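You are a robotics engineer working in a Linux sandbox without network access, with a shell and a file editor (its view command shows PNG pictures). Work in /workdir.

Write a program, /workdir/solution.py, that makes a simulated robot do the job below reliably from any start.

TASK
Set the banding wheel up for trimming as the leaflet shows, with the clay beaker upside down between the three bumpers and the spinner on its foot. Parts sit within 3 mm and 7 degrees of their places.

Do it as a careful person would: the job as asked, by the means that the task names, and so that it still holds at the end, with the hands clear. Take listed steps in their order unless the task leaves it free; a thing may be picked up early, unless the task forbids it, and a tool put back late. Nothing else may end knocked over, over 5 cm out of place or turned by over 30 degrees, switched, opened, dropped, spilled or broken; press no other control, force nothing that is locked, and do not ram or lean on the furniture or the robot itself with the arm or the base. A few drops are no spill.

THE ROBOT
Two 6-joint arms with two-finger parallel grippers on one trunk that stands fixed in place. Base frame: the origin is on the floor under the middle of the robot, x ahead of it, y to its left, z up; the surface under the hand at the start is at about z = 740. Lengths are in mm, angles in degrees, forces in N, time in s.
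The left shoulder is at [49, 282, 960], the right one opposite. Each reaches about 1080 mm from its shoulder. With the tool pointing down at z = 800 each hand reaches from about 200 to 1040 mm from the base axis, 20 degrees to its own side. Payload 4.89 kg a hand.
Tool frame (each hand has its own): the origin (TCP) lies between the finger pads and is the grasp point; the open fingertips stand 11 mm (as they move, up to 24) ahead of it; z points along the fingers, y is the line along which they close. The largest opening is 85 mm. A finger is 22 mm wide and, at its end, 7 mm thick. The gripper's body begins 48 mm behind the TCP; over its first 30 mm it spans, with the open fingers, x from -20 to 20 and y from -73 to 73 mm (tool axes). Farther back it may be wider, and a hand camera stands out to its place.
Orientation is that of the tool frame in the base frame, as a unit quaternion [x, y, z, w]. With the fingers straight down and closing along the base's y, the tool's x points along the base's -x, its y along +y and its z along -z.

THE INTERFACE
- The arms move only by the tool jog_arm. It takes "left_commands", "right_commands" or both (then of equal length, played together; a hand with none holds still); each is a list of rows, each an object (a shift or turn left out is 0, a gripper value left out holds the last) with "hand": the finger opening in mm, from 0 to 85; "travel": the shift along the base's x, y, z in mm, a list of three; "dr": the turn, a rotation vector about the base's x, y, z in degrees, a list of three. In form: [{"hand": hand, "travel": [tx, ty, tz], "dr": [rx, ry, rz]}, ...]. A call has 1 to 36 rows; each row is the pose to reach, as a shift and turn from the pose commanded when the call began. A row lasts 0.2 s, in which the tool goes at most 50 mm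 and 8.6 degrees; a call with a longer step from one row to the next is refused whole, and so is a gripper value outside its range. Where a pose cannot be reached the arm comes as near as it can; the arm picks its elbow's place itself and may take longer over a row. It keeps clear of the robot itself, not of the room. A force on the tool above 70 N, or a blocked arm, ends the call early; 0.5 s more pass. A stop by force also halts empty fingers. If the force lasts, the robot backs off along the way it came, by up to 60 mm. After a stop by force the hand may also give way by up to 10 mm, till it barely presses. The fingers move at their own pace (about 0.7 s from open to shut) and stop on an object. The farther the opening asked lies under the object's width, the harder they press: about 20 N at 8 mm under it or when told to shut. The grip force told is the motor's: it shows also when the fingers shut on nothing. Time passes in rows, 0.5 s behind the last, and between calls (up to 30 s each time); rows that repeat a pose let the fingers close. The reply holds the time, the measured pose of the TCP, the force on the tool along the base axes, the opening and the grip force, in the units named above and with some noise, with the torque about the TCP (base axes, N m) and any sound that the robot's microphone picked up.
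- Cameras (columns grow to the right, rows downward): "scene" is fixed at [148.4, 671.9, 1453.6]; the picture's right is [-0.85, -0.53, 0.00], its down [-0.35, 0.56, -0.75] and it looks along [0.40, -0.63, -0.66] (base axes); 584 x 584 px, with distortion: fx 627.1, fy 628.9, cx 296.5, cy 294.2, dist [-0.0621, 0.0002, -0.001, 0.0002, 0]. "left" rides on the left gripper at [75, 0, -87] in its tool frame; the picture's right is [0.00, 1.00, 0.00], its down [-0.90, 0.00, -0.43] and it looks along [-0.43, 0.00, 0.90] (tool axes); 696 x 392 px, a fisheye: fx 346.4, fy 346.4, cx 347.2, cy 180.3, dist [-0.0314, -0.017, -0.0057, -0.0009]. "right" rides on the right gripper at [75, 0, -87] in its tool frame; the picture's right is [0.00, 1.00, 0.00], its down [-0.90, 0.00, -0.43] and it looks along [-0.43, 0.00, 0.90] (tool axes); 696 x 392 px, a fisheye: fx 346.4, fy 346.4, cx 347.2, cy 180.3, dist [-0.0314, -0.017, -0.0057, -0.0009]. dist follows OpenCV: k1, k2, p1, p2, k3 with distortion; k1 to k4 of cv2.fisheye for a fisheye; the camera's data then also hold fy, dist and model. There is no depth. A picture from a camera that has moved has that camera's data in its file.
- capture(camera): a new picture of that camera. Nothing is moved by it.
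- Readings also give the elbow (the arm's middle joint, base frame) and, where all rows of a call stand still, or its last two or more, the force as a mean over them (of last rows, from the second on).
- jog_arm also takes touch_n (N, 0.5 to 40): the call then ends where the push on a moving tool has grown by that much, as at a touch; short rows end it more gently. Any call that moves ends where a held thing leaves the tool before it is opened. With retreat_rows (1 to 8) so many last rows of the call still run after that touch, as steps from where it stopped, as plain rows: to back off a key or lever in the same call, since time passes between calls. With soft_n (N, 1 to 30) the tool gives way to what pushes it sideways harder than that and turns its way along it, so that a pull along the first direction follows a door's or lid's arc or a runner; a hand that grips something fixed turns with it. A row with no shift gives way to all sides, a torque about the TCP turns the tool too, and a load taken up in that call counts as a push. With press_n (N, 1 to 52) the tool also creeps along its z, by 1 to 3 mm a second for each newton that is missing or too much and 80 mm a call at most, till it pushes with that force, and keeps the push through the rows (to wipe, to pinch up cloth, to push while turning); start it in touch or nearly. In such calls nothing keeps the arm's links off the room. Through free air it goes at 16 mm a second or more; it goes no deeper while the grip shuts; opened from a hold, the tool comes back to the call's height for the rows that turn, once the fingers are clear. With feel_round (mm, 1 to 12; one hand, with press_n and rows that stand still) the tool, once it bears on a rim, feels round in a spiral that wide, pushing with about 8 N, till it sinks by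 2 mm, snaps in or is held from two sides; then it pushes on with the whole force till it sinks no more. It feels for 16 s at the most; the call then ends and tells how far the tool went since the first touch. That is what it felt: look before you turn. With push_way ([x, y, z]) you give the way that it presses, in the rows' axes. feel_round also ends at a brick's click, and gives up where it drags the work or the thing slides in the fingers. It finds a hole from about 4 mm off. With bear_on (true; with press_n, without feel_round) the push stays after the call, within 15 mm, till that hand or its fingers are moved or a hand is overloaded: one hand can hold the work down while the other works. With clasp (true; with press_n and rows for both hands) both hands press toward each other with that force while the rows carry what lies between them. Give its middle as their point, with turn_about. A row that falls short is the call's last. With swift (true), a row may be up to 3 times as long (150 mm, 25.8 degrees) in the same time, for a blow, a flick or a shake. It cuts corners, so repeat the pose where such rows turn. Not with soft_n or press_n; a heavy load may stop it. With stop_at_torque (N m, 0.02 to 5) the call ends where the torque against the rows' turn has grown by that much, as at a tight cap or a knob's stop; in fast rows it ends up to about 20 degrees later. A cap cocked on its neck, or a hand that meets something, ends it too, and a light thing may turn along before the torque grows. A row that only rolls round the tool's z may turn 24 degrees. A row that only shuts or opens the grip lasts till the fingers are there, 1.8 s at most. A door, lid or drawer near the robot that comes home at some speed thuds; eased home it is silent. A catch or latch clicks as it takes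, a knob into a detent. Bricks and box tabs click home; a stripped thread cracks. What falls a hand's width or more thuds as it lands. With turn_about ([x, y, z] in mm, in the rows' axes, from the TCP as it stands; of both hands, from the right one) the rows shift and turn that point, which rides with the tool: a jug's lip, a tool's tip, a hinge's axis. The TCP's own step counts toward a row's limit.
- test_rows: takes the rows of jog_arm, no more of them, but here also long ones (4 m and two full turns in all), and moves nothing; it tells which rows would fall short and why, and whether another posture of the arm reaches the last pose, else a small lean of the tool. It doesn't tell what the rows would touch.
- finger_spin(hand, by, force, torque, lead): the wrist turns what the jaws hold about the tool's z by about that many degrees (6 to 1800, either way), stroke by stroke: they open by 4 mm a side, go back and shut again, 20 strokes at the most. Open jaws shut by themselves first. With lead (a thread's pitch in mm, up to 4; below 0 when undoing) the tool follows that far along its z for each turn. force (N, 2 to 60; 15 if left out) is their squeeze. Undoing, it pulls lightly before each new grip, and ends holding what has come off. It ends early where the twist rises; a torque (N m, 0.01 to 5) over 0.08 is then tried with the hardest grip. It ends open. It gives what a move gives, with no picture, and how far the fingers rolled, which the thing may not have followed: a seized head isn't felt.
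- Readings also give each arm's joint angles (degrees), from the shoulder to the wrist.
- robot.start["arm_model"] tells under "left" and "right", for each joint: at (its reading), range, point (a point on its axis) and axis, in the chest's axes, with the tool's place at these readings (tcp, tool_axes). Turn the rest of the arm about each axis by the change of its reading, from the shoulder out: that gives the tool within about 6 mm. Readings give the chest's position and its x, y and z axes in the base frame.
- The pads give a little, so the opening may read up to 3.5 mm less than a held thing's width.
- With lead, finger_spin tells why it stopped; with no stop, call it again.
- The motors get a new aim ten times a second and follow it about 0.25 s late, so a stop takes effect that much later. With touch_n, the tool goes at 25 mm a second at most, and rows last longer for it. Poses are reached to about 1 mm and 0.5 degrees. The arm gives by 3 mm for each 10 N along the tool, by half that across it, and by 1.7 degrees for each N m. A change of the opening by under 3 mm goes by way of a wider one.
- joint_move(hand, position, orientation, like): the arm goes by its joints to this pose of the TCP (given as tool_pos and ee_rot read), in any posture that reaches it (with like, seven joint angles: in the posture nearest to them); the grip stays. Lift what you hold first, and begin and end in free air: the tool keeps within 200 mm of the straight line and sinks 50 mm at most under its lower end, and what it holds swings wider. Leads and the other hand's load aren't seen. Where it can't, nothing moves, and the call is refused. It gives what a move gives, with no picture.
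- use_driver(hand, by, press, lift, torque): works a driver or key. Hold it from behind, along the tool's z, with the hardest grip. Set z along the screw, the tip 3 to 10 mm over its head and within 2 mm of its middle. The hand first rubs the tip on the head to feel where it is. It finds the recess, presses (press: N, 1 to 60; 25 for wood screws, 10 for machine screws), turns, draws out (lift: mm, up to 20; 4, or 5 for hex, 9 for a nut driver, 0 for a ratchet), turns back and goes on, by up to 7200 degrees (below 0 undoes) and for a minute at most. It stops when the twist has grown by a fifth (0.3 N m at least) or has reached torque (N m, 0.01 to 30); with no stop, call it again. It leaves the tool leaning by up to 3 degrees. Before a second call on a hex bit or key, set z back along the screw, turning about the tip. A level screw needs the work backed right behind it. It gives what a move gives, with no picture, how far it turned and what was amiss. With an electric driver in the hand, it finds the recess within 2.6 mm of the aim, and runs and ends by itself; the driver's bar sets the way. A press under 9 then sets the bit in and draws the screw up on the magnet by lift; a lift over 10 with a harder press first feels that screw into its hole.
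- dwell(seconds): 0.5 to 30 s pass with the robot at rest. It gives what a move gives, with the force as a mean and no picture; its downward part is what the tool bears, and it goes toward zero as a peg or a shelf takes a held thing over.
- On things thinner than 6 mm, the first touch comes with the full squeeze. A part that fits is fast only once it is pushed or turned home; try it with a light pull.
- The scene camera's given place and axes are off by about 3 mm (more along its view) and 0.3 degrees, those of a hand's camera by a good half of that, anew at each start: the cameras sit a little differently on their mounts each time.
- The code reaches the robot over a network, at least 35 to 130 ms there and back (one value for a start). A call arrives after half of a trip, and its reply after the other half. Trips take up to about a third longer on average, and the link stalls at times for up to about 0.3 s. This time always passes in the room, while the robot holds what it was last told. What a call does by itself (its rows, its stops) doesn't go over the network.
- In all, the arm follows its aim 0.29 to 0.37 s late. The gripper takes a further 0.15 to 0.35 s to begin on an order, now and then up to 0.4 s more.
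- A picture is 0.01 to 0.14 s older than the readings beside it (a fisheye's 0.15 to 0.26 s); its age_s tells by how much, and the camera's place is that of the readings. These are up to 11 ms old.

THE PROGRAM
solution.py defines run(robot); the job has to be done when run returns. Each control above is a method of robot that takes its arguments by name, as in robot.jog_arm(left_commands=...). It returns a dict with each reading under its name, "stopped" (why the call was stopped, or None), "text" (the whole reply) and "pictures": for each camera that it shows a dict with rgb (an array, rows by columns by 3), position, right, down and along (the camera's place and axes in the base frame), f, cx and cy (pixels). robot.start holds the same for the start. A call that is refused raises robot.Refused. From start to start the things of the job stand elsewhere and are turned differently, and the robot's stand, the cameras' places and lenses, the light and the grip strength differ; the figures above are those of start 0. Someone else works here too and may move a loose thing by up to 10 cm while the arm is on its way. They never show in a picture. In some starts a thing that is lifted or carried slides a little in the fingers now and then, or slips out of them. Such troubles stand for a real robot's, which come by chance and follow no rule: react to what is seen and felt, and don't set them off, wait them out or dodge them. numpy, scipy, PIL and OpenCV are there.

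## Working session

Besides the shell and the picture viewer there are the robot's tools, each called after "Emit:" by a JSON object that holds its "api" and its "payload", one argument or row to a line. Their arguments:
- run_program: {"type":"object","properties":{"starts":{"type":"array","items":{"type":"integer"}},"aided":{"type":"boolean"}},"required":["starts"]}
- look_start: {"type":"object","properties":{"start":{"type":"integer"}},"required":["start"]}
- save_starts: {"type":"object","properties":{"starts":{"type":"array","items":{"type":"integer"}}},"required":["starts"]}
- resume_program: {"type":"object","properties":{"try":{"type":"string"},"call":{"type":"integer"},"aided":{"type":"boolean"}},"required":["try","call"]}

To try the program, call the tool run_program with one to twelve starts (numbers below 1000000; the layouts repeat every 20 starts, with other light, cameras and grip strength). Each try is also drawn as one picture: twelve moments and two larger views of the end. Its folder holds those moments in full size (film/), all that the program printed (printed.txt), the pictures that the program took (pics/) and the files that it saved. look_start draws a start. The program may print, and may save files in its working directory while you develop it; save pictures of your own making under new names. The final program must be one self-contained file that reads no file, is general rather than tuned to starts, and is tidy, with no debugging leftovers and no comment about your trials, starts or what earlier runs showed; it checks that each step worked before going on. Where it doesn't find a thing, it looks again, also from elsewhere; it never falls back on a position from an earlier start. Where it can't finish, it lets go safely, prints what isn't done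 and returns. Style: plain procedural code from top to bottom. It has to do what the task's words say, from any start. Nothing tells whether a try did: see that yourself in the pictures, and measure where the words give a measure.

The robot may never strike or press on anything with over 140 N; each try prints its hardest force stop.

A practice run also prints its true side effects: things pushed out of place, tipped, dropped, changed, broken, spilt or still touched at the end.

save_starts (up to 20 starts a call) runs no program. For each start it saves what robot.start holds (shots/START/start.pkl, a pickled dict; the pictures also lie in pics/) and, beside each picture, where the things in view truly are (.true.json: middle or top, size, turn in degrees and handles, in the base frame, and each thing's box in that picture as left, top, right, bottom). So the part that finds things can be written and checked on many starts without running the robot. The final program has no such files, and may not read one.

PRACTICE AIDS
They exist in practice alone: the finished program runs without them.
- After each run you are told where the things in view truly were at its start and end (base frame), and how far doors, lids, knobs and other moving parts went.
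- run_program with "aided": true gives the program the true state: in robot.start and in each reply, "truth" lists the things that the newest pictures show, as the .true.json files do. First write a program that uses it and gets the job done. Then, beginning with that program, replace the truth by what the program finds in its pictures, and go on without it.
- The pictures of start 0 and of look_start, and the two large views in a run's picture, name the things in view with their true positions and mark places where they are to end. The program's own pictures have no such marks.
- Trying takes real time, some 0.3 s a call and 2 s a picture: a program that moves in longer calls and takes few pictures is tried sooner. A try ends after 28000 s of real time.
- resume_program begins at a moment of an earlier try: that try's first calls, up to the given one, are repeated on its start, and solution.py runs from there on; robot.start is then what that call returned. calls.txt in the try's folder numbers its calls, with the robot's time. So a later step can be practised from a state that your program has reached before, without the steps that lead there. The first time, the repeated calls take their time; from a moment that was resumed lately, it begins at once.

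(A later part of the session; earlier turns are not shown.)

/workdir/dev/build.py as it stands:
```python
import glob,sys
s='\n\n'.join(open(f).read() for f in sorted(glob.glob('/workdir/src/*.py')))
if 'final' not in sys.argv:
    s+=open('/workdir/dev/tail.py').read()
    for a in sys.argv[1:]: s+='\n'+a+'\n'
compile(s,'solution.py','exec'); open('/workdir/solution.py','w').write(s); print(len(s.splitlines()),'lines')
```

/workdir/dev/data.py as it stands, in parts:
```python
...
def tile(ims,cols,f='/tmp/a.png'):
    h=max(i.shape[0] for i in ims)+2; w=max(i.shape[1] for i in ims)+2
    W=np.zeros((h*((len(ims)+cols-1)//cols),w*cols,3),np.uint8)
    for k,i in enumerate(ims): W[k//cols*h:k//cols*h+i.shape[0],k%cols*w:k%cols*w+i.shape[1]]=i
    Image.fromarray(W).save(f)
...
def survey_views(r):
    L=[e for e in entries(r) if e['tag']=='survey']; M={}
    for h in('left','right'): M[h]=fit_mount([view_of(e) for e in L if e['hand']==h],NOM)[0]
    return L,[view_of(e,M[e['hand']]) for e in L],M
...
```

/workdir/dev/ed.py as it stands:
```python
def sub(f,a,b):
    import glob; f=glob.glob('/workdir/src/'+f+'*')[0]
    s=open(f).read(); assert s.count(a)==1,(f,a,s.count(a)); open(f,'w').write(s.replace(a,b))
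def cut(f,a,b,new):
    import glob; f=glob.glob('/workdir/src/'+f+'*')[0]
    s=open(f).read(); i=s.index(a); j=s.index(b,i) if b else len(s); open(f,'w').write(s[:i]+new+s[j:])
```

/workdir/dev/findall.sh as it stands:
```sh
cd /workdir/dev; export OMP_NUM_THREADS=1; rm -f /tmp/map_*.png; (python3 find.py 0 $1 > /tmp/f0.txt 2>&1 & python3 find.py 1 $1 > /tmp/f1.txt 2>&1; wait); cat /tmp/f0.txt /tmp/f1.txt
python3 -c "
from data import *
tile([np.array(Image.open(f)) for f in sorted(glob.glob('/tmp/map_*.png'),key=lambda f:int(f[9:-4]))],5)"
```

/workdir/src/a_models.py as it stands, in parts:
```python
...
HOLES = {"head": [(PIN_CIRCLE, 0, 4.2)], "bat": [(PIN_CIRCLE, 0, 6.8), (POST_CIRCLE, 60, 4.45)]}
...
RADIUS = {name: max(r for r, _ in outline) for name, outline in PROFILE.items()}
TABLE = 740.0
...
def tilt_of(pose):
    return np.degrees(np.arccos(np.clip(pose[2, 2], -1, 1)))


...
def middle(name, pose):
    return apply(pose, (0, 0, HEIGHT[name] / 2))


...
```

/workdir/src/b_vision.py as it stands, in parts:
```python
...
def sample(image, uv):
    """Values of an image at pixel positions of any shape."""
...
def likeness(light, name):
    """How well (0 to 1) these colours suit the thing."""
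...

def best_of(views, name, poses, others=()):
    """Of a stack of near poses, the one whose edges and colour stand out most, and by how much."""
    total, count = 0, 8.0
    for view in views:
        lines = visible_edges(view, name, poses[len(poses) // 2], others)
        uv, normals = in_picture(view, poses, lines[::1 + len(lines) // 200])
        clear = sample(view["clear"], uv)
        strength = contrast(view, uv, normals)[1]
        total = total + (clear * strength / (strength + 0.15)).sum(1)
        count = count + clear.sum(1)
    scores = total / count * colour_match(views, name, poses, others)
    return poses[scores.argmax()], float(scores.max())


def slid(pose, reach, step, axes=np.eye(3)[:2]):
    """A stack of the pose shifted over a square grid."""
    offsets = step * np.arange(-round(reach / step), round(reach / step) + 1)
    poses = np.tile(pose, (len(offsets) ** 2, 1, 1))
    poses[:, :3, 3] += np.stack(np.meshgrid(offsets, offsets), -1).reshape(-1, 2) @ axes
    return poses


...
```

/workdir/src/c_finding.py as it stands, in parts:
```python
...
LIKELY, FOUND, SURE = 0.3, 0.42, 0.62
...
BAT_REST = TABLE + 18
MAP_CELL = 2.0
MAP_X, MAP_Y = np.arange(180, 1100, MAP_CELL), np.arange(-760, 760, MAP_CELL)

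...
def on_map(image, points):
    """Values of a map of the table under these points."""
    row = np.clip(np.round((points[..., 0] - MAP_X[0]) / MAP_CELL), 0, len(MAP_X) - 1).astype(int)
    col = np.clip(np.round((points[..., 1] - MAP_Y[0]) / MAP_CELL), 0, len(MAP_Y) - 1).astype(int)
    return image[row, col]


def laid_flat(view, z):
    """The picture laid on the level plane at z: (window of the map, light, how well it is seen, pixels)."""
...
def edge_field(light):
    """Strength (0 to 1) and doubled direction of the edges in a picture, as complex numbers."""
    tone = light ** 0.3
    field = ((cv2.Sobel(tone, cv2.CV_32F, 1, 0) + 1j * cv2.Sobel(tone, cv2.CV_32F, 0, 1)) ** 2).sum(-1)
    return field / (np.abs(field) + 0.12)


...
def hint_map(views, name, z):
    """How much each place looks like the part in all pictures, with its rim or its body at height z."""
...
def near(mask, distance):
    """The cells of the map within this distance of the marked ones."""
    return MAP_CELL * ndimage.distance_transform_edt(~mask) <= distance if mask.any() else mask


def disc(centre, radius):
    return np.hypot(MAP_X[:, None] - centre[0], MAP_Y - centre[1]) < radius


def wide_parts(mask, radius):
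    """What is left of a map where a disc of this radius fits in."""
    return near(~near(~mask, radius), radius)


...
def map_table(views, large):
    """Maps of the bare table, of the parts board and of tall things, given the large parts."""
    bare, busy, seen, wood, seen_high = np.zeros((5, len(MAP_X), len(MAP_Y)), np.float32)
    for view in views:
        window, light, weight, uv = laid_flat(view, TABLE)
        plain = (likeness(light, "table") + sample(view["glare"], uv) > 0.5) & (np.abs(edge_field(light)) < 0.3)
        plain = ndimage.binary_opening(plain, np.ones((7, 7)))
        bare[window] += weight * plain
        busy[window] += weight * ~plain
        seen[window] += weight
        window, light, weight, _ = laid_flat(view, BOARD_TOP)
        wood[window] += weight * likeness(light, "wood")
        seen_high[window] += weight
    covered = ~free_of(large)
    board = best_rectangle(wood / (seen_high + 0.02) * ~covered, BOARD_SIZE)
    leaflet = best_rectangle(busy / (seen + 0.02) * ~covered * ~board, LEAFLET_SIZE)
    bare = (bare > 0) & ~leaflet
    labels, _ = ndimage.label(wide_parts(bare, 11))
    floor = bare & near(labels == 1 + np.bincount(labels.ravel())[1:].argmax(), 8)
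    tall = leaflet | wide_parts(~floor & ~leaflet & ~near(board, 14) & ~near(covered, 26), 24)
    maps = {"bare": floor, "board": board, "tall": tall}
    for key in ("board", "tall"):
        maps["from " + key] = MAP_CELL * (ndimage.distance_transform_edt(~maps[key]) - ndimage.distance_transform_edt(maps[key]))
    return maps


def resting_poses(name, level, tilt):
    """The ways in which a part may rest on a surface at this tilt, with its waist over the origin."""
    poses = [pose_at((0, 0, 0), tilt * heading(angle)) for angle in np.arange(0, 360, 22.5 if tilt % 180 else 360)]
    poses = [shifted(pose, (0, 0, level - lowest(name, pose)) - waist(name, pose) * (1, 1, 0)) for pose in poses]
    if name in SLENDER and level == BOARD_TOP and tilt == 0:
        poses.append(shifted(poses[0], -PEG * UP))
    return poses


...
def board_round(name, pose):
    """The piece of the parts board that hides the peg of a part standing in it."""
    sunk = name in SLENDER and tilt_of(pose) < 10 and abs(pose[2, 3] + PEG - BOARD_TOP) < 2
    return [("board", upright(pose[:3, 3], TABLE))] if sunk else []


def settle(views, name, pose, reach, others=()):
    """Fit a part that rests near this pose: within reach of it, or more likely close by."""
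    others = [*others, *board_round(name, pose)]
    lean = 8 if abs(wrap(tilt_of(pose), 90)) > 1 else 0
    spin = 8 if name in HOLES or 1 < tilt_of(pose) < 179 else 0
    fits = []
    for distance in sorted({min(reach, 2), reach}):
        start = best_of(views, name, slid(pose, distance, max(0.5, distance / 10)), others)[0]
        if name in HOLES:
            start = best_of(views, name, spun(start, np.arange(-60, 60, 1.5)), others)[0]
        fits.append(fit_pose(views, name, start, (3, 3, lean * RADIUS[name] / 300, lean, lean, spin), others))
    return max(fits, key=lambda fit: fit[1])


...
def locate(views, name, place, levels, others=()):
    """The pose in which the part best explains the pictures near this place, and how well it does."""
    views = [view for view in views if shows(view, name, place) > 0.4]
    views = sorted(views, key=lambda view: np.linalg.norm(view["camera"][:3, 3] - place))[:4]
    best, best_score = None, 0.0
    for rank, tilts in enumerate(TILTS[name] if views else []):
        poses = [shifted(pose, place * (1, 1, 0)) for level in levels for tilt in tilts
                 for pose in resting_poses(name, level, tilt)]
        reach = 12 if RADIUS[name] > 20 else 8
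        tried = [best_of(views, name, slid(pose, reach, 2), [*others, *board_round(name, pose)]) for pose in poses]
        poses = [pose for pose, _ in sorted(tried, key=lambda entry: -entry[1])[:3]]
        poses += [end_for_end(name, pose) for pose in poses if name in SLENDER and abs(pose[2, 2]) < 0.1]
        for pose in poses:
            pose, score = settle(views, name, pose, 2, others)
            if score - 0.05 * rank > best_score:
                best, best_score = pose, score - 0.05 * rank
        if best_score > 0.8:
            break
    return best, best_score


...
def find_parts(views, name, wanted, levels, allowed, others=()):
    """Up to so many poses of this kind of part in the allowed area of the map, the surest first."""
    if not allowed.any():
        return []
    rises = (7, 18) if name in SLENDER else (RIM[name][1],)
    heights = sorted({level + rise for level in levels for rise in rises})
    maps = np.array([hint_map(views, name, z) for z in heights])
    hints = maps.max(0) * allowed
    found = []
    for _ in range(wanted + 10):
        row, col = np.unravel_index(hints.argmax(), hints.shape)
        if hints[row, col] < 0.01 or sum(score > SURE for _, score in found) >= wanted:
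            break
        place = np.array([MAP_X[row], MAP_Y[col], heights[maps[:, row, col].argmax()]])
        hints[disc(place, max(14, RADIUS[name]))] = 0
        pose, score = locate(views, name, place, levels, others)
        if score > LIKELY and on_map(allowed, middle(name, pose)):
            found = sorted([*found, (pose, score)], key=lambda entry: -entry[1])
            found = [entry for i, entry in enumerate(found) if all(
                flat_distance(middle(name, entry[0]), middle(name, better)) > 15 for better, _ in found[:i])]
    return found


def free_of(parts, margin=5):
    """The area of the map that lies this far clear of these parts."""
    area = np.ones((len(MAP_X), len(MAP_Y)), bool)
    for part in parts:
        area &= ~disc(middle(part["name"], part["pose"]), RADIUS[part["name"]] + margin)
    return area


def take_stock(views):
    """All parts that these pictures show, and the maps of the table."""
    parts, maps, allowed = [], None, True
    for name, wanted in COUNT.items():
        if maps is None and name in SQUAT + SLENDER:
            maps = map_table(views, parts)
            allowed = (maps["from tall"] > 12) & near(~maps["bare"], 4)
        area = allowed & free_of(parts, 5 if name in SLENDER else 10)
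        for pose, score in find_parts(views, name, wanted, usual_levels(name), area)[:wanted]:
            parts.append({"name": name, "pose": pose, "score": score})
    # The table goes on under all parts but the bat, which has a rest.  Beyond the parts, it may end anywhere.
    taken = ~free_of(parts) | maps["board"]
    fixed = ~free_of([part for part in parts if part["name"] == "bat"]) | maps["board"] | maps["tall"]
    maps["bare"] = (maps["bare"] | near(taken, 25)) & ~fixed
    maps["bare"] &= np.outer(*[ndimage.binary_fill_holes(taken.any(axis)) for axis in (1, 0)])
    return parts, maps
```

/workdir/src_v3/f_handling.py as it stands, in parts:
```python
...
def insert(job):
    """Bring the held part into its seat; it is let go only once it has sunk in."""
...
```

View /tmp/a.png

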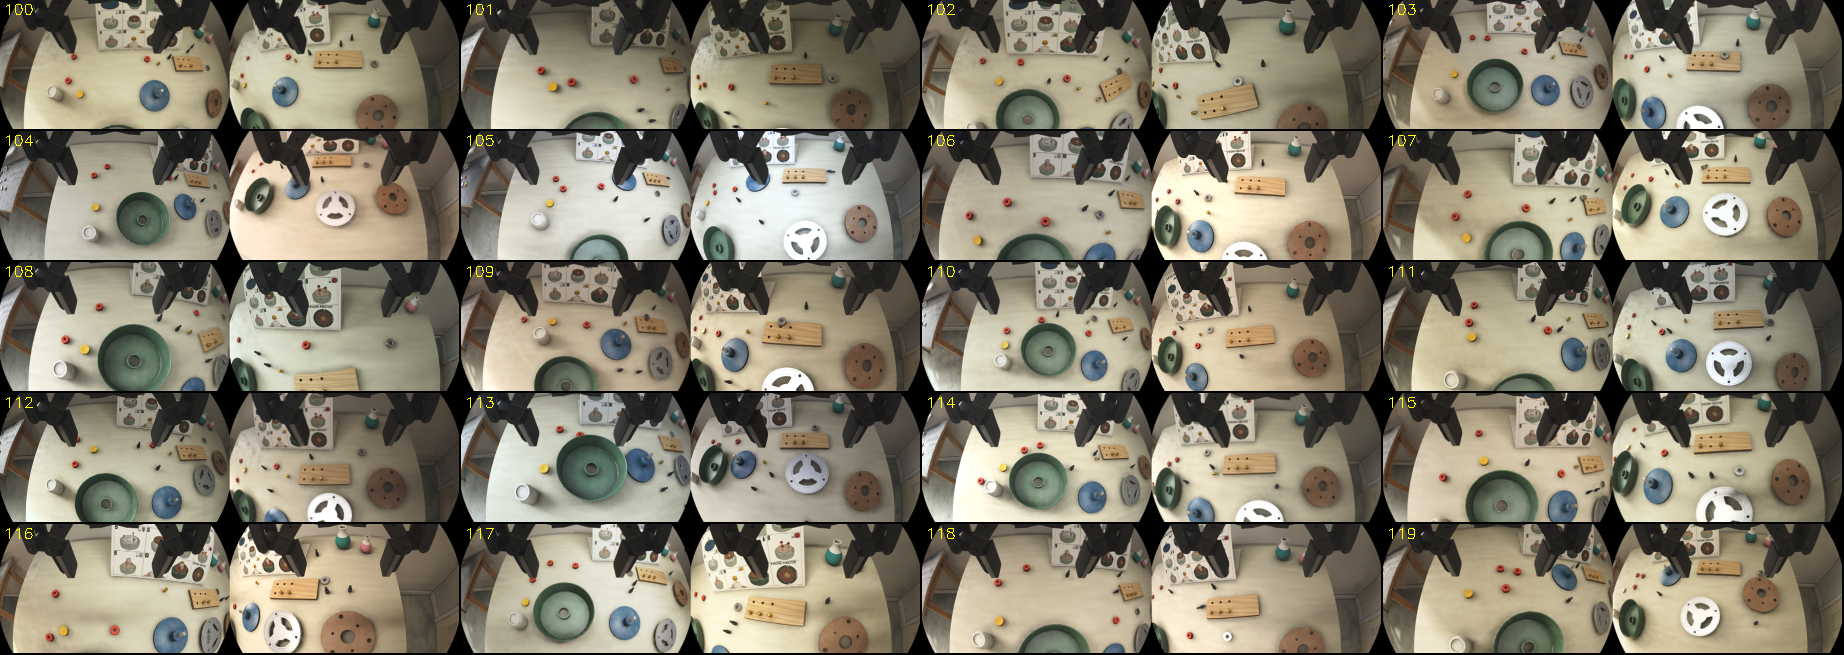

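```bash
cd /workdir && python3 - <<'E'
import sys; sys.path.insert(0,'dev')
from ed import *
sub('c','''    hints = maps.max(0) * allowed
''','''    hints = maps.max(0) * allowed * (MAP_X[:, None] > NEAREST)
''')
sub('c','''MAP_CELL = 2.0
''','''# Nearer to the robot than this, the hands cannot work.
NEAREST = 245
MAP_CELL = 2.0
''')
E
bash dev/findall.sh 021 2>&1 | tail -14
```

```text
start20 23s  stan:75, pan:75, head:88, bat:89, beak:81, spin:86, bump:91,90,88, pin:89,88,85, post:89,86,86, bear:77,
start23 39s  stan:77, pan:72, head:87, bat:86, beak:41(d5 t0/0), spin:MISSING bump:93,92,91, pin:80,78,77, post:89,84,83, bear:77,
start25 29s  stan:72, pan:67, head:82, bat:87, beak:79, spin:84, bump:91,91,86, pin:76,71,68, post:80,78,72, bear:70,
start29 23s  stan:84, pan:73, head:87, bat:87, beak:81, spin:84, bump:93,93,92, pin:94,86,82, post:86,85,76, bear:82,
start36 25s  stan:83, pan:76, head:87, bat:85, beak:79, spin:94, bump:94,93,92, pin:87,86,85, post:87,86,75, bear:62,
start38 23s  stan:75, pan:64, head:86, bat:89, beak:73, spin:85, bump:93,91,90, pin:92,86,86, post:86,83,82, bear:73,
start22 25s  stan:83, pan:66, head:87, bat:86, beak:69, spin:92, bump:93,89,89, pin:92,87,87, post:87,80,78, bear:74,
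start24 24s  stan:77, pan:69, head:85, bat:86, beak:76, spin:85, bump:93,92,87, pin:91,91,89, post:88,85,81, bear:78,
start27 23s  stan:74, pan:74, head:89, bat:89, beak:81, spin:90, bump:93,92,91, pin:89,86,85, post:88,86,84, bear:73,
start35 25s  stan:80, pan:71, head:87, bat:87, beak:74, spin:86, bump:93,86,84, pin:87,85,79, post:82,78,75, bear:76,
start37 37s  stan:74, pan:60, head:86, bat:88, beak:72, spin:82, bump:92,90,88, pin:89,89,86, post:89,81,78, bear:73,
start39 23s  stan:76, pan:64, head:84, bat:86, beak:74, spin:87, bump:89,89,85, pin:94,90,87, post:86,81,75, bear:70,
```

Emit:
{"api": "save_starts", "payload": {
  "starts": [120,121,122,123,124,125,126,127,128,129,130,131,132,133,134,135,136,137,138,139]
}}

```text
shots/120: start.pkl, pics/000_scene.true.json, pics/000_right.true.json, pics/000_left.true.json
shots/121: start.pkl, pics/000_scene.true.json, pics/000_right.true.json, pics/000_left.true.json
shots/122: start.pkl, pics/000_scene.true.json, pics/000_right.true.json, pics/000_left.true.json
shots/123: start.pkl, pics/000_scene.true.json, pics/000_right.true.json, pics/000_left.true.json
shots/124: start.pkl, pics/000_scene.true.json, pics/000_right.true.json, pics/000_left.true.json
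shots/125: start.pkl, pics/000_scene.true.json, pics/000_right.true.json, pics/000_left.true.json
shots/126: start.pkl, pics/000_scene.true.json, pics/000_right.true.json, pics/000_left.true.json
shots/127: start.pkl, pics/000_scene.true.json, pics/000_right.true.json, pics/000_left.true.json
shots/128: start.pkl, pics/000_scene.true.json, pics/000_right.true.json, pics/000_left.true.json
shots/129: start.pkl, pics/000_scene.true.json, pics/000_right.true.json, pics/000_left.true.json
shots/130: start.pkl, pics/000_scene.true.json, pics/000_right.true.json, pics/000_left.true.json
shots/131: start.pkl, pics/000_scene.true.json, pics/000_right.true.json, pics/000_left.true.json
shots/132: start.pkl, pics/000_scene.true.json, pics/000_right.true.json, pics/000_left.true.json
shots/133: start.pkl, pics/000_scene.true.json, pics/000_right.true.json, pics/000_left.true.json
shots/134: start.pkl, pics/000_scene.true.json, pics/000_right.true.json, pics/000_left.true.json
shots/135: start.pkl, pics/000_scene.true.json, pics/000_right.true.json, pics/000_left.true.json
shots/136: start.pkl, pics/000_scene.true.json, pics/000_right.true.json, pics/000_left.true.json
shots/137: start.pkl, pics/000_scene.true.json, pics/000_right.true.json, pics/000_left.true.json
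shots/138: start.pkl, pics/000_scene.true.json, pics/000_right.true.json, pics/000_left.true.json
shots/139: start.pkl, pics/000_scene.true.json, pics/000_right.true.json, pics/000_left.true.json
```

Emit:
{"api": "save_starts", "payload": {
  "starts": [140,141,142,143,144,145,146,147,148,149,150,151,152,153,154,155,156,157,158,159]
}}

```text
shots/140: start.pkl, pics/000_scene.true.json, pics/000_right.true.json, pics/000_left.true.json
shots/141: start.pkl, pics/000_scene.true.json, pics/000_right.true.json, pics/000_left.true.json
shots/142: start.pkl, pics/000_scene.true.json, pics/000_right.true.json, pics/000_left.true.json
shots/143: start.pkl, pics/000_scene.true.json, pics/000_right.true.json, pics/000_left.true.json
shots/144: start.pkl, pics/000_scene.true.json, pics/000_right.true.json, pics/000_left.true.json
shots/145: start.pkl, pics/000_scene.true.json, pics/000_right.true.json, pics/000_left.true.json
shots/146: start.pkl, pics/000_scene.true.json, pics/000_right.true.json, pics/000_left.true.json
shots/147: start.pkl, pics/000_scene.true.json, pics/000_right.true.json, pics/000_left.true.json
shots/148: start.pkl, pics/000_scene.true.json, pics/000_right.true.json, pics/000_left.true.json
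shots/149: start.pkl, pics/000_scene.true.json, pics/000_right.true.json, pics/000_left.true.json
shots/150: start.pkl, pics/000_scene.true.json, pics/000_right.true.json, pics/000_left.true.json
shots/151: start.pkl, pics/000_scene.true.json, pics/000_right.true.json, pics/000_left.true.json
shots/152: start.pkl, pics/000_scene.true.json, pics/000_right.true.json, pics/000_left.true.json
shots/153: start.pkl, pics/000_scene.true.json, pics/000_right.true.json, pics/000_left.true.json
shots/154: start.pkl, pics/000_scene.true.json, pics/000_right.true.json, pics/000_left.true.json
shots/155: start.pkl, pics/000_scene.true.json, pics/000_right.true.json, pics/000_left.true.json
shots/156: start.pkl, pics/000_scene.true.json, pics/000_right.true.json, pics/000_left.true.json
shots/157: start.pkl, pics/000_scene.true.json, pics/000_right.true.json, pics/000_left.true.json
shots/158: start.pkl, pics/000_scene.true.json, pics/000_right.true.json, pics/000_left.true.json
shots/159: start.pkl, pics/000_scene.true.json, pics/000_right.true.json, pics/000_left.true.json
```

Emit:
{"api": "save_starts", "payload": {
  "starts": [160,161,162,163,164,165,166,167,168,169,170,171,172,173,174,175,176,177,178,179]
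}}

```text
shots/160: start.pkl, pics/000_scene.true.json, pics/000_right.true.json, pics/000_left.true.json
shots/161: start.pkl, pics/000_scene.true.json, pics/000_right.true.json, pics/000_left.true.json
shots/162: start.pkl, pics/000_scene.true.json, pics/000_right.true.json, pics/000_left.true.json
shots/163: start.pkl, pics/000_scene.true.json, pics/000_right.true.json, pics/000_left.true.json
shots/164: start.pkl, pics/000_scene.true.json, pics/000_right.true.json, pics/000_left.true.json
shots/165: start.pkl, pics/000_scene.true.json, pics/000_right.true.json, pics/000_left.true.json
shots/166: start.pkl, pics/000_scene.true.json, pics/000_right.true.json, pics/000_left.true.json
shots/167: start.pkl, pics/000_scene.true.json, pics/000_right.true.json, pics/000_left.true.json
shots/168: start.pkl, pics/000_scene.true.json, pics/000_right.true.json, pics/000_left.true.json
shots/169: start.pkl, pics/000_scene.true.json, pics/000_right.true.json, pics/000_left.true.json
shots/170: start.pkl, pics/000_scene.true.json, pics/000_right.true.json, pics/000_left.true.json
shots/171: start.pkl, pics/000_scene.true.json, pics/000_right.true.json, pics/000_left.true.json
shots/172: start.pkl, pics/000_scene.true.json, pics/000_right.true.json, pics/000_left.true.json
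shots/173: start.pkl, pics/000_scene.true.json, pics/000_right.true.json, pics/000_left.true.json
shots/174: start.pkl, pics/000_scene.true.json, pics/000_right.true.json, pics/000_left.true.json
shots/175: start.pkl, pics/000_scene.true.json, pics/000_right.true.json, pics/000_left.true.json
shots/176: start.pkl, pics/000_scene.true.json, pics/000_right.true.json, pics/000_left.true.json
shots/177: start.pkl, pics/000_scene.true.json, pics/000_right.true.json, pics/000_left.true.json
shots/178: start.pkl, pics/000_scene.true.json, pics/000_right.true.json, pics/000_left.true.json
shots/179: start.pkl, pics/000_scene.true.json, pics/000_right.true.json, pics/000_left.true.json
```

```bash
cd /workdir/dev && cat > t.py <<'E'
from data import *
r='/workdir/runs/021_start23'
L,V,M=survey_views(r); V=V[:12]
c=np.array([640,346,740.])
h=hint_map(V,'spinner',754); 
i,j=np.unravel_index((h*disc(c,30)).argmax(),h.shape); print('hint peak',MAP_X[i],MAP_Y[j],h[i,j],h.max())
p,s=locate(V,'spinner',np.array([MAP_X[i],MAP_Y[j],754]),[740,755]); print(p[:3,3],tilt_of(p),s)
parts,maps=take_stock(V); print(on_map(maps['from tall'],c))
im=np.zeros(maps['bare'].shape+(3,),np.uint8); im[maps['bare']]=200; im[maps['board']]=(200,120,0); im[maps['tall']]=(200,0,0)
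for q in parts: im[disc(middle(q['name'],q['pose']),RADIUS[q['name']])]=(0,80,255)
ims=[im[::-1,::-1]]
for i in (7,10):
    view=V[i]; window, light, weight, uv = laid_flat(view, TABLE)
    a=np.zeros(maps['bare'].shape+(3,)); a[window]=np.stack([likeness(light,'table'),sample(view['glare'],uv),np.abs(edge_field(light))<0.3],-1)*(weight[...,None]>0)
    ims.append((255*a).astype(np.uint8)[::-1,::-1])
    l=np.log(light+1e-4)/2; t=np.stack([l[...,0]-l[...,1],l[...,2]-l[...,1]],-1)
    a=np.zeros(maps['bare'].shape+(3,)); a[window]=np.clip(0.5+4*np.concatenate([t[...,:1],0*t[...,:1],t[...,1:]],-1),0,1)*(weight[...,None]>0)
    ims.append((255*a).astype(np.uint8)[::-1,::-1])
tile([i[:,:500] for i in ims],3)
E
python3 t.py
```

```text
hint peak 638.0 346.0 0.9314513 0.9314513
[639.63 347.01 740.  ] 0.0 0.8733333349227905
-24.08318915758459
```

View /tmp/a.png

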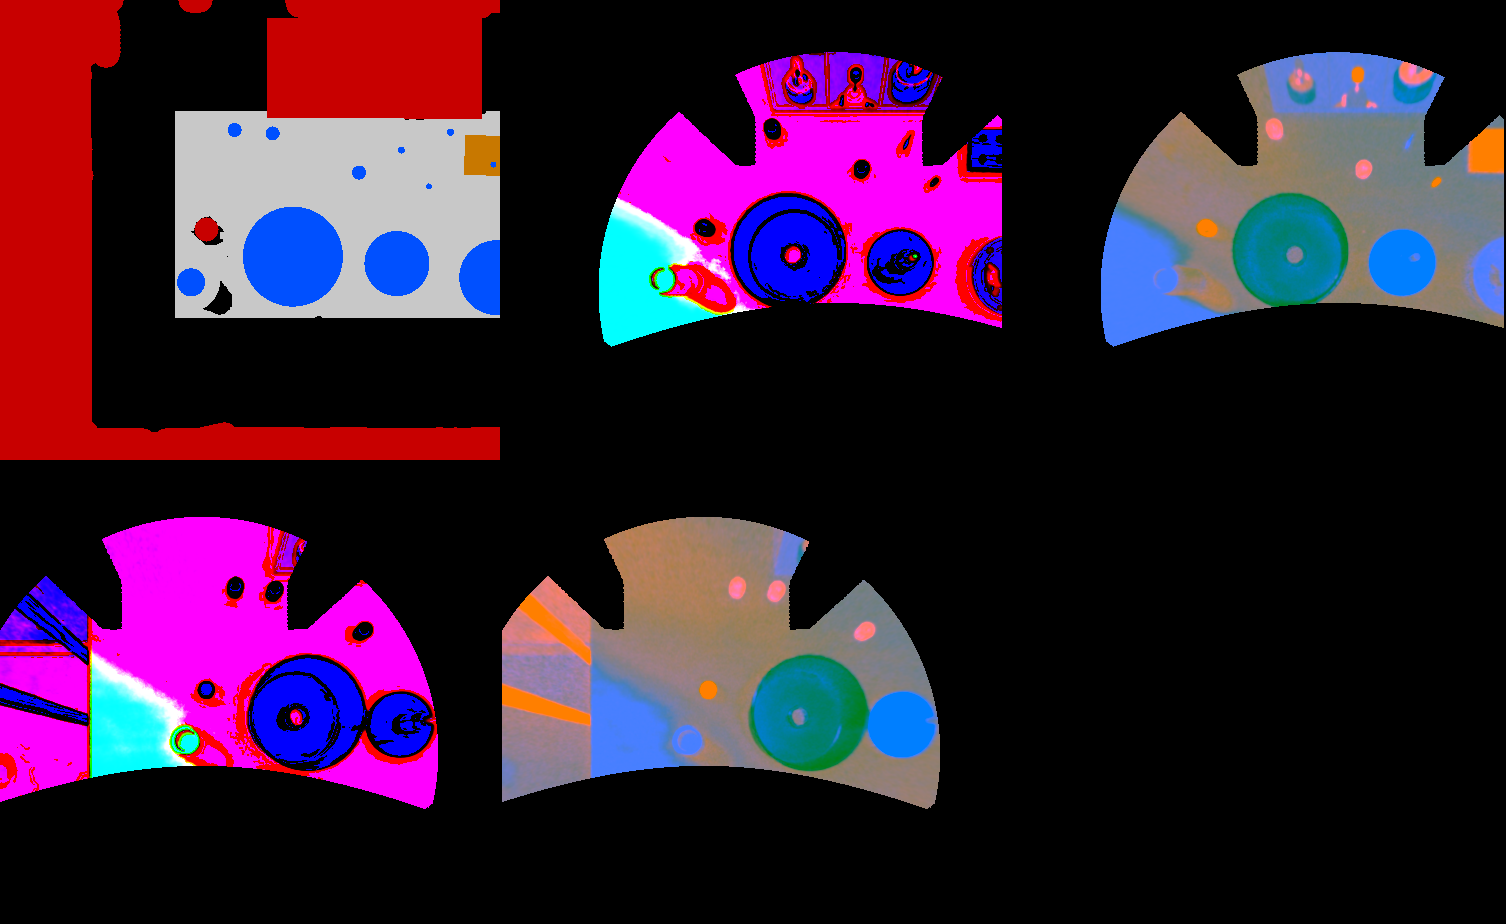

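```bash
cd /workdir && python3 - <<'E'
import sys; sys.path.insert(0,'dev')
from ed import *
sub('c','''    bare, busy, seen, wood, seen_high = np.zeros((5, len(MAP_X), len(MAP_Y)), np.float32)
''','''    pale, bare, busy, seen, wood, seen_high = np.zeros((6, len(MAP_X), len(MAP_Y)), np.float32)
''')
sub('c','''        plain = (likeness(light, "table") + sample(view["glare"], uv) > 0.5) & (np.abs(edge_field(light)) < 0.3)
        plain = ndimage.binary_opening(plain, np.ones((7, 7)))
''','''        like = likeness(light, "table") + sample(view["glare"], uv) > 0.5
        plain = ndimage.binary_opening(like & (np.abs(edge_field(light)) < 0.3), np.ones((7, 7)))
        pale[window] += weight * like
''')
sub('c','''    tall = leaflet | wide_parts(~floor & ~leaflet & ~near(board, 14) & ~near(covered, 26), 24)
''','''    unknown = ~floor & ~leaflet & ~near(board, 14) & ~near(covered, 26)
    tall = leaflet | wide_parts(unknown, 40) | near(wide_parts(unknown & (pale == 0), 21), 10)
''')
sub('b','''def best_of(views, name, poses, others=()):
    """Of a stack of near poses, the one whose edges and colour stand out most, and by how much."""
''','''def peaks_of(views, name, poses, others=(), wanted=3):
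    """Of a stack of near poses, a few distinct ones whose edges and colour stand out most: (pose, by how much)."""
''')
sub('b','''    return poses[scores.argmax()], float(scores.max())
''','''    peaks = []
    while len(peaks) < wanted and scores.max() >= 0:
        peaks.append((poses[scores.argmax()], float(scores.max())))
        scores[np.linalg.norm(poses[:, :3, 3] - peaks[-1][0][:3, 3], axis=1) < 3.5] = -1
    return peaks


def best_of(views, name, poses, others=()):
    return peaks_of(views, name, poses, others, 1)[0]
''')
sub('c','''    fits = []
    for distance in sorted({min(reach, 2), reach}):
        start = best_of(views, name, slid(pose, distance, max(0.5, distance / 10)), others)[0]
        if name in HOLES:
''','''    starts = peaks_of(views, name, slid(pose, 2, 0.5), others, 1)
    if reach > 2:
        starts += peaks_of(views, name, slid(pose, reach, max(0.5, reach / 10)), others, 1 + reach // 4)
    fits = []
    for start, _ in starts:
        if name in HOLES:
''')
sub('c','''        tried = [best_of(views, name, slid(pose, reach, 2), [*others, *board_round(name, pose)]) for pose in poses]
        poses = [pose for pose, _ in sorted(tried, key=lambda entry: -entry[1])[:3]]
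''','''        tried = [peak for pose in poses for peak in
                 peaks_of(views, name, slid(pose, reach, 2), [*others, *board_round(name, pose)], 1 if rank else 3)]
        poses = [pose for pose, _ in sorted(tried, key=lambda entry: -entry[1])[:4]]
''')
E
grep -n "confirm(job" src/*.py | grep -v "def " | cut -c1-170; bash dev/findall.sh 021 2>&1 | tail -14
```

```text
src/e_looking.py:208:    if not confirm(job, base, views, 6):
src/e_looking.py:213:        if not confirm(job, part, views, 3):
src/e_looking.py:221:                if confirm(job, seated, views, 4) and in_seat(job, seated):
src/f_handling.py:117:        if not confirm(job, part, [look(job, hand)], reach):
src/f_handling.py:126:    if confirm(job, part, [look(job, hand)], 2):
src/f_handling.py:243:    if not (is_upright(part) and confirm(job, part, [look(job, hand)], 5)):
src/f_handling.py:264:        if name not in BULKY and not confirm(job, base, [view], 3):
src/f_handling.py:296:    seen = confirm(job, part, [look(job, hand)], 2) and (name not in SLENDER or part["score"] > SURE)
src/f_handling.py:297:    seen = seen or confirm(job, part, look_at(job, hand, centre, 150 + RADIUS[name], (-45, 45)), 2)
start20 23s  stan:75, pan:76, head:88, bat:89, beak:81, spin:88, bump:91,91,88, pin:89,88,85, post:89,87,87, bear:77,
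start23 27s  stan:77, pan:72, head:87, bat:86, beak:62, spin:87, bump:94,92,91, pin:81,78,78, post:89,84,83, bear:77,
start25 35s  stan:73, pan:67, head:82, bat:87, beak:79, spin:84, bump:92,91,87, pin:76,71,68, post:82,78,72, bear:70,
start29 25s  stan:84, pan:73, head:87, bat:87, beak:81, spin:84, bump:93,93,92, pin:94,86,82, post:86,86,76, bear:83,
start36 28s  stan:84, pan:76, head:87, bat:85, beak:79, spin:94, bump:94,93,93, pin:88,86,85, post:87,86,75, bear:63,
start38 22s  stan:76, pan:64, head:86, bat:89, beak:73, spin:86, bump:93,92,91, pin:92,86,86, post:87,83,82, bear:74,
start22 26s  stan:83, pan:66, head:87, bat:86, beak:69, spin:92, bump:93,89,89, pin:93,87,87, post:87,80,78, bear:74,
start24 25s  stan:77, pan:69, head:85, bat:86, beak:76, spin:85, bump:93,93,89, pin:92,91,89, post:88,85,81, bear:78,
start27 28s  stan:74, pan:74, head:89, bat:89, beak:81, spin:90, bump:93,92,92, pin:89,87,85, post:88,86,84, bear:73,
start35 32s  stan:80, pan:71, head:87, bat:87, beak:74, spin:87, bump:93,87,85, pin:89,86,79, post:82,78,75, bear:76,
start37 40s  stan:74, pan:60, head:86, bat:88, beak:72, spin:82, bump:93,90,88, pin:89,89,86, post:89,81,79, bear:74,
start39 24s  stan:76, pan:65, head:84, bat:86, beak:74, spin:87, bump:89,89,85, pin:94,91,87, post:86,81,75, bear:72,
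```

View /tmp/a.png

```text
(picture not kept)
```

```bash
cd /workdir/dev && cat > light.py <<'E'
from data import *
R=[]
for d in sorted(glob.glob('/workdir/shots/*'),key=lambda d:int(d.split('/')[-1])):
    s=int(d.split('/')[-1]); row=[s]
    if s<int(sys.argv[1]): continue
    for h in('left','right'):
        im=np.array(Image.open(d+'/pics/000_%s.png'%h).convert('RGB'))[20:230,120:580].astype(float)
        med=np.median(im.reshape(-1,3),0)
        row+=[(im.min(2)>235).mean(),med[1],np.log(med[0]/med[2])]
    R.append(row)
R=np.array(R)
for k,n,sg in((1,'glare L',-1),(4,'glare R',-1),(2,'dark L',1),(5,'dark R',1),(3,'warm L',-1),(6,'warm R',-1),(3,'cool L',1),(6,'cool R',1)):
    o=np.argsort(sg*R[:,k])[:7]; print(n,[(int(R[i,0]),round(float(R[i,k]),2)) for i in o])
E
python3 light.py 100
```

```text
glare L [(127, 0.26), (134, 0.21), (114, 0.1), (139, 0.04), (174, 0.04), (123, 0.03), (120, 0.02)]
glare R [(105, 0.34), (142, 0.11), (172, 0.11), (153, 0.11), (152, 0.1), (179, 0.1), (126, 0.1)]
dark L [(176, 125.0), (162, 128.0), (130, 131.0), (175, 132.0), (164, 134.0), (154, 143.0), (122, 145.0)]
dark R [(101, 104.0), (167, 108.0), (156, 111.0), (176, 115.0), (175, 118.0), (163, 119.0), (174, 123.0)]
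warm L [(166, 0.4), (178, 0.39), (148, 0.37), (169, 0.34), (129, 0.34), (144, 0.3), (149, 0.3)]
warm R [(125, 0.47), (101, 0.43), (144, 0.42), (117, 0.38), (116, 0.38), (148, 0.38), (130, 0.37)]
cool L [(147, 0.04), (154, 0.05), (105, 0.06), (174, 0.07), (132, 0.08), (113, 0.08), (140, 0.09)]
cool R [(146, -0.04), (105, -0.01), (132, 0.03), (127, 0.03), (123, 0.09), (113, 0.09), (173, 0.11)]
```

```bash
cd /workdir && python3 - <<'E'
import sys; sys.path.insert(0,'dev')
from ed import *
sub('c','''    pale, bare, busy, seen, wood, seen_high = np.zeros((6, len(MAP_X), len(MAP_Y)), np.float32)
''','''    bare, busy, seen, wood, seen_high = np.zeros((5, len(MAP_X), len(MAP_Y)), np.float32)
''')
sub('c','''        pale[window] += weight * like
''','')
s=open('src/c_finding.py').read()
a=s.index('    unknown = ~floor'); b=s.index('def resting_poses')
s=s[:a]+'''    return {"bare": floor, "board": board, "leaflet": leaflet}


def tall_things(maps, parts, radius):
    """The leaflet, and all else of at least this radius that is neither table nor board nor one of these parts."""
    known = maps["bare"] | maps["leaflet"] | near(maps["board"], 14) | ~free_of(parts, 31)
    return maps["leaflet"] | wide_parts(~known, radius)


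'''+s[b:]
open('src/c_finding.py','w').write(s)
sub('c','of the parts board and of tall things, given','of the parts board and of the leaflet, given')
sub('c','''            allowed = (maps["from tall"] > 12) & near(~maps["bare"], 4)
''','''            allowed = ~near(tall_things(maps, parts, 40), 12) & near(~maps["bare"], 4)
''')
sub('c','''    # The table goes on under all''','''    maps["tall"] = tall_things(maps, [part for part in parts if part["score"] > FOUND], 24)
    for key in ("board", "tall"):
        outside, inside = ndimage.distance_transform_edt(~maps[key]), ndimage.distance_transform_edt(maps[key])
        maps["from " + key] = MAP_CELL * (outside - inside)
    # The table goes on under all''')
E
bash dev/findall.sh 021 2>&1 | tail -14 | cut -c1-130;  python3 dev/build.py "_LIMIT=2200"
```

```text
start20 19s  stan:75, pan:76, head:88, bat:89, beak:81, spin:88, bump:91,91,88, pin:89,88,85, post:89,87,87, bear:77,
start23 21s  stan:77, pan:72, head:87, bat:86, beak:62, spin:87, bump:94,92,91, pin:81,78,78, post:89,84,83, bear:77,
start25 25s  stan:73, pan:67, head:82, bat:87, beak:79, spin:84, bump:92,91,87, pin:76,71,68, post:82,78,72, bear:70,
start29 20s  stan:84, pan:73, head:87, bat:87, beak:81, spin:84, bump:93,93,92, pin:94,86,82, post:86,86,76, bear:83,
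start36 31s  stan:84, pan:76, head:87, bat:85, beak:79, spin:94, bump:94,93,93, pin:88,86,85, post:87,86,75, bear:63,
start38 25s  stan:76, pan:64, head:86, bat:89, beak:73, spin:86, bump:93,92,91, pin:92,86,86, post:87,83,82, bear:74,
start22 21s  stan:83, pan:66, head:87, bat:86, beak:69, spin:92, bump:93,89,89, pin:93,87,87, post:87,80,78, bear:74,
start24 19s  stan:77, pan:69, head:85, bat:86, beak:76, spin:85, bump:93,93,89, pin:92,91,89, post:88,85,81, bear:78,
start27 22s  stan:74, pan:74, head:89, bat:89, beak:81, spin:90, bump:93,92,92, pin:89,87,85, post:88,86,84, bear:73,
start35 22s  stan:80, pan:71, head:87, bat:87, beak:74, spin:87, bump:93,87,85, pin:89,86,79, post:82,78,75, bear:76,
start37 34s  stan:74, pan:60, head:86, bat:88, beak:72, spin:82, bump:93,90,88, pin:89,89,86, post:89,81,79, bear:74,
start39 26s  stan:76, pan:65, head:84, bat:86, beak:74, spin:87, bump:89,89,85, pin:94,91,87, post:86,81,75, bear:72,
1691 lines
```

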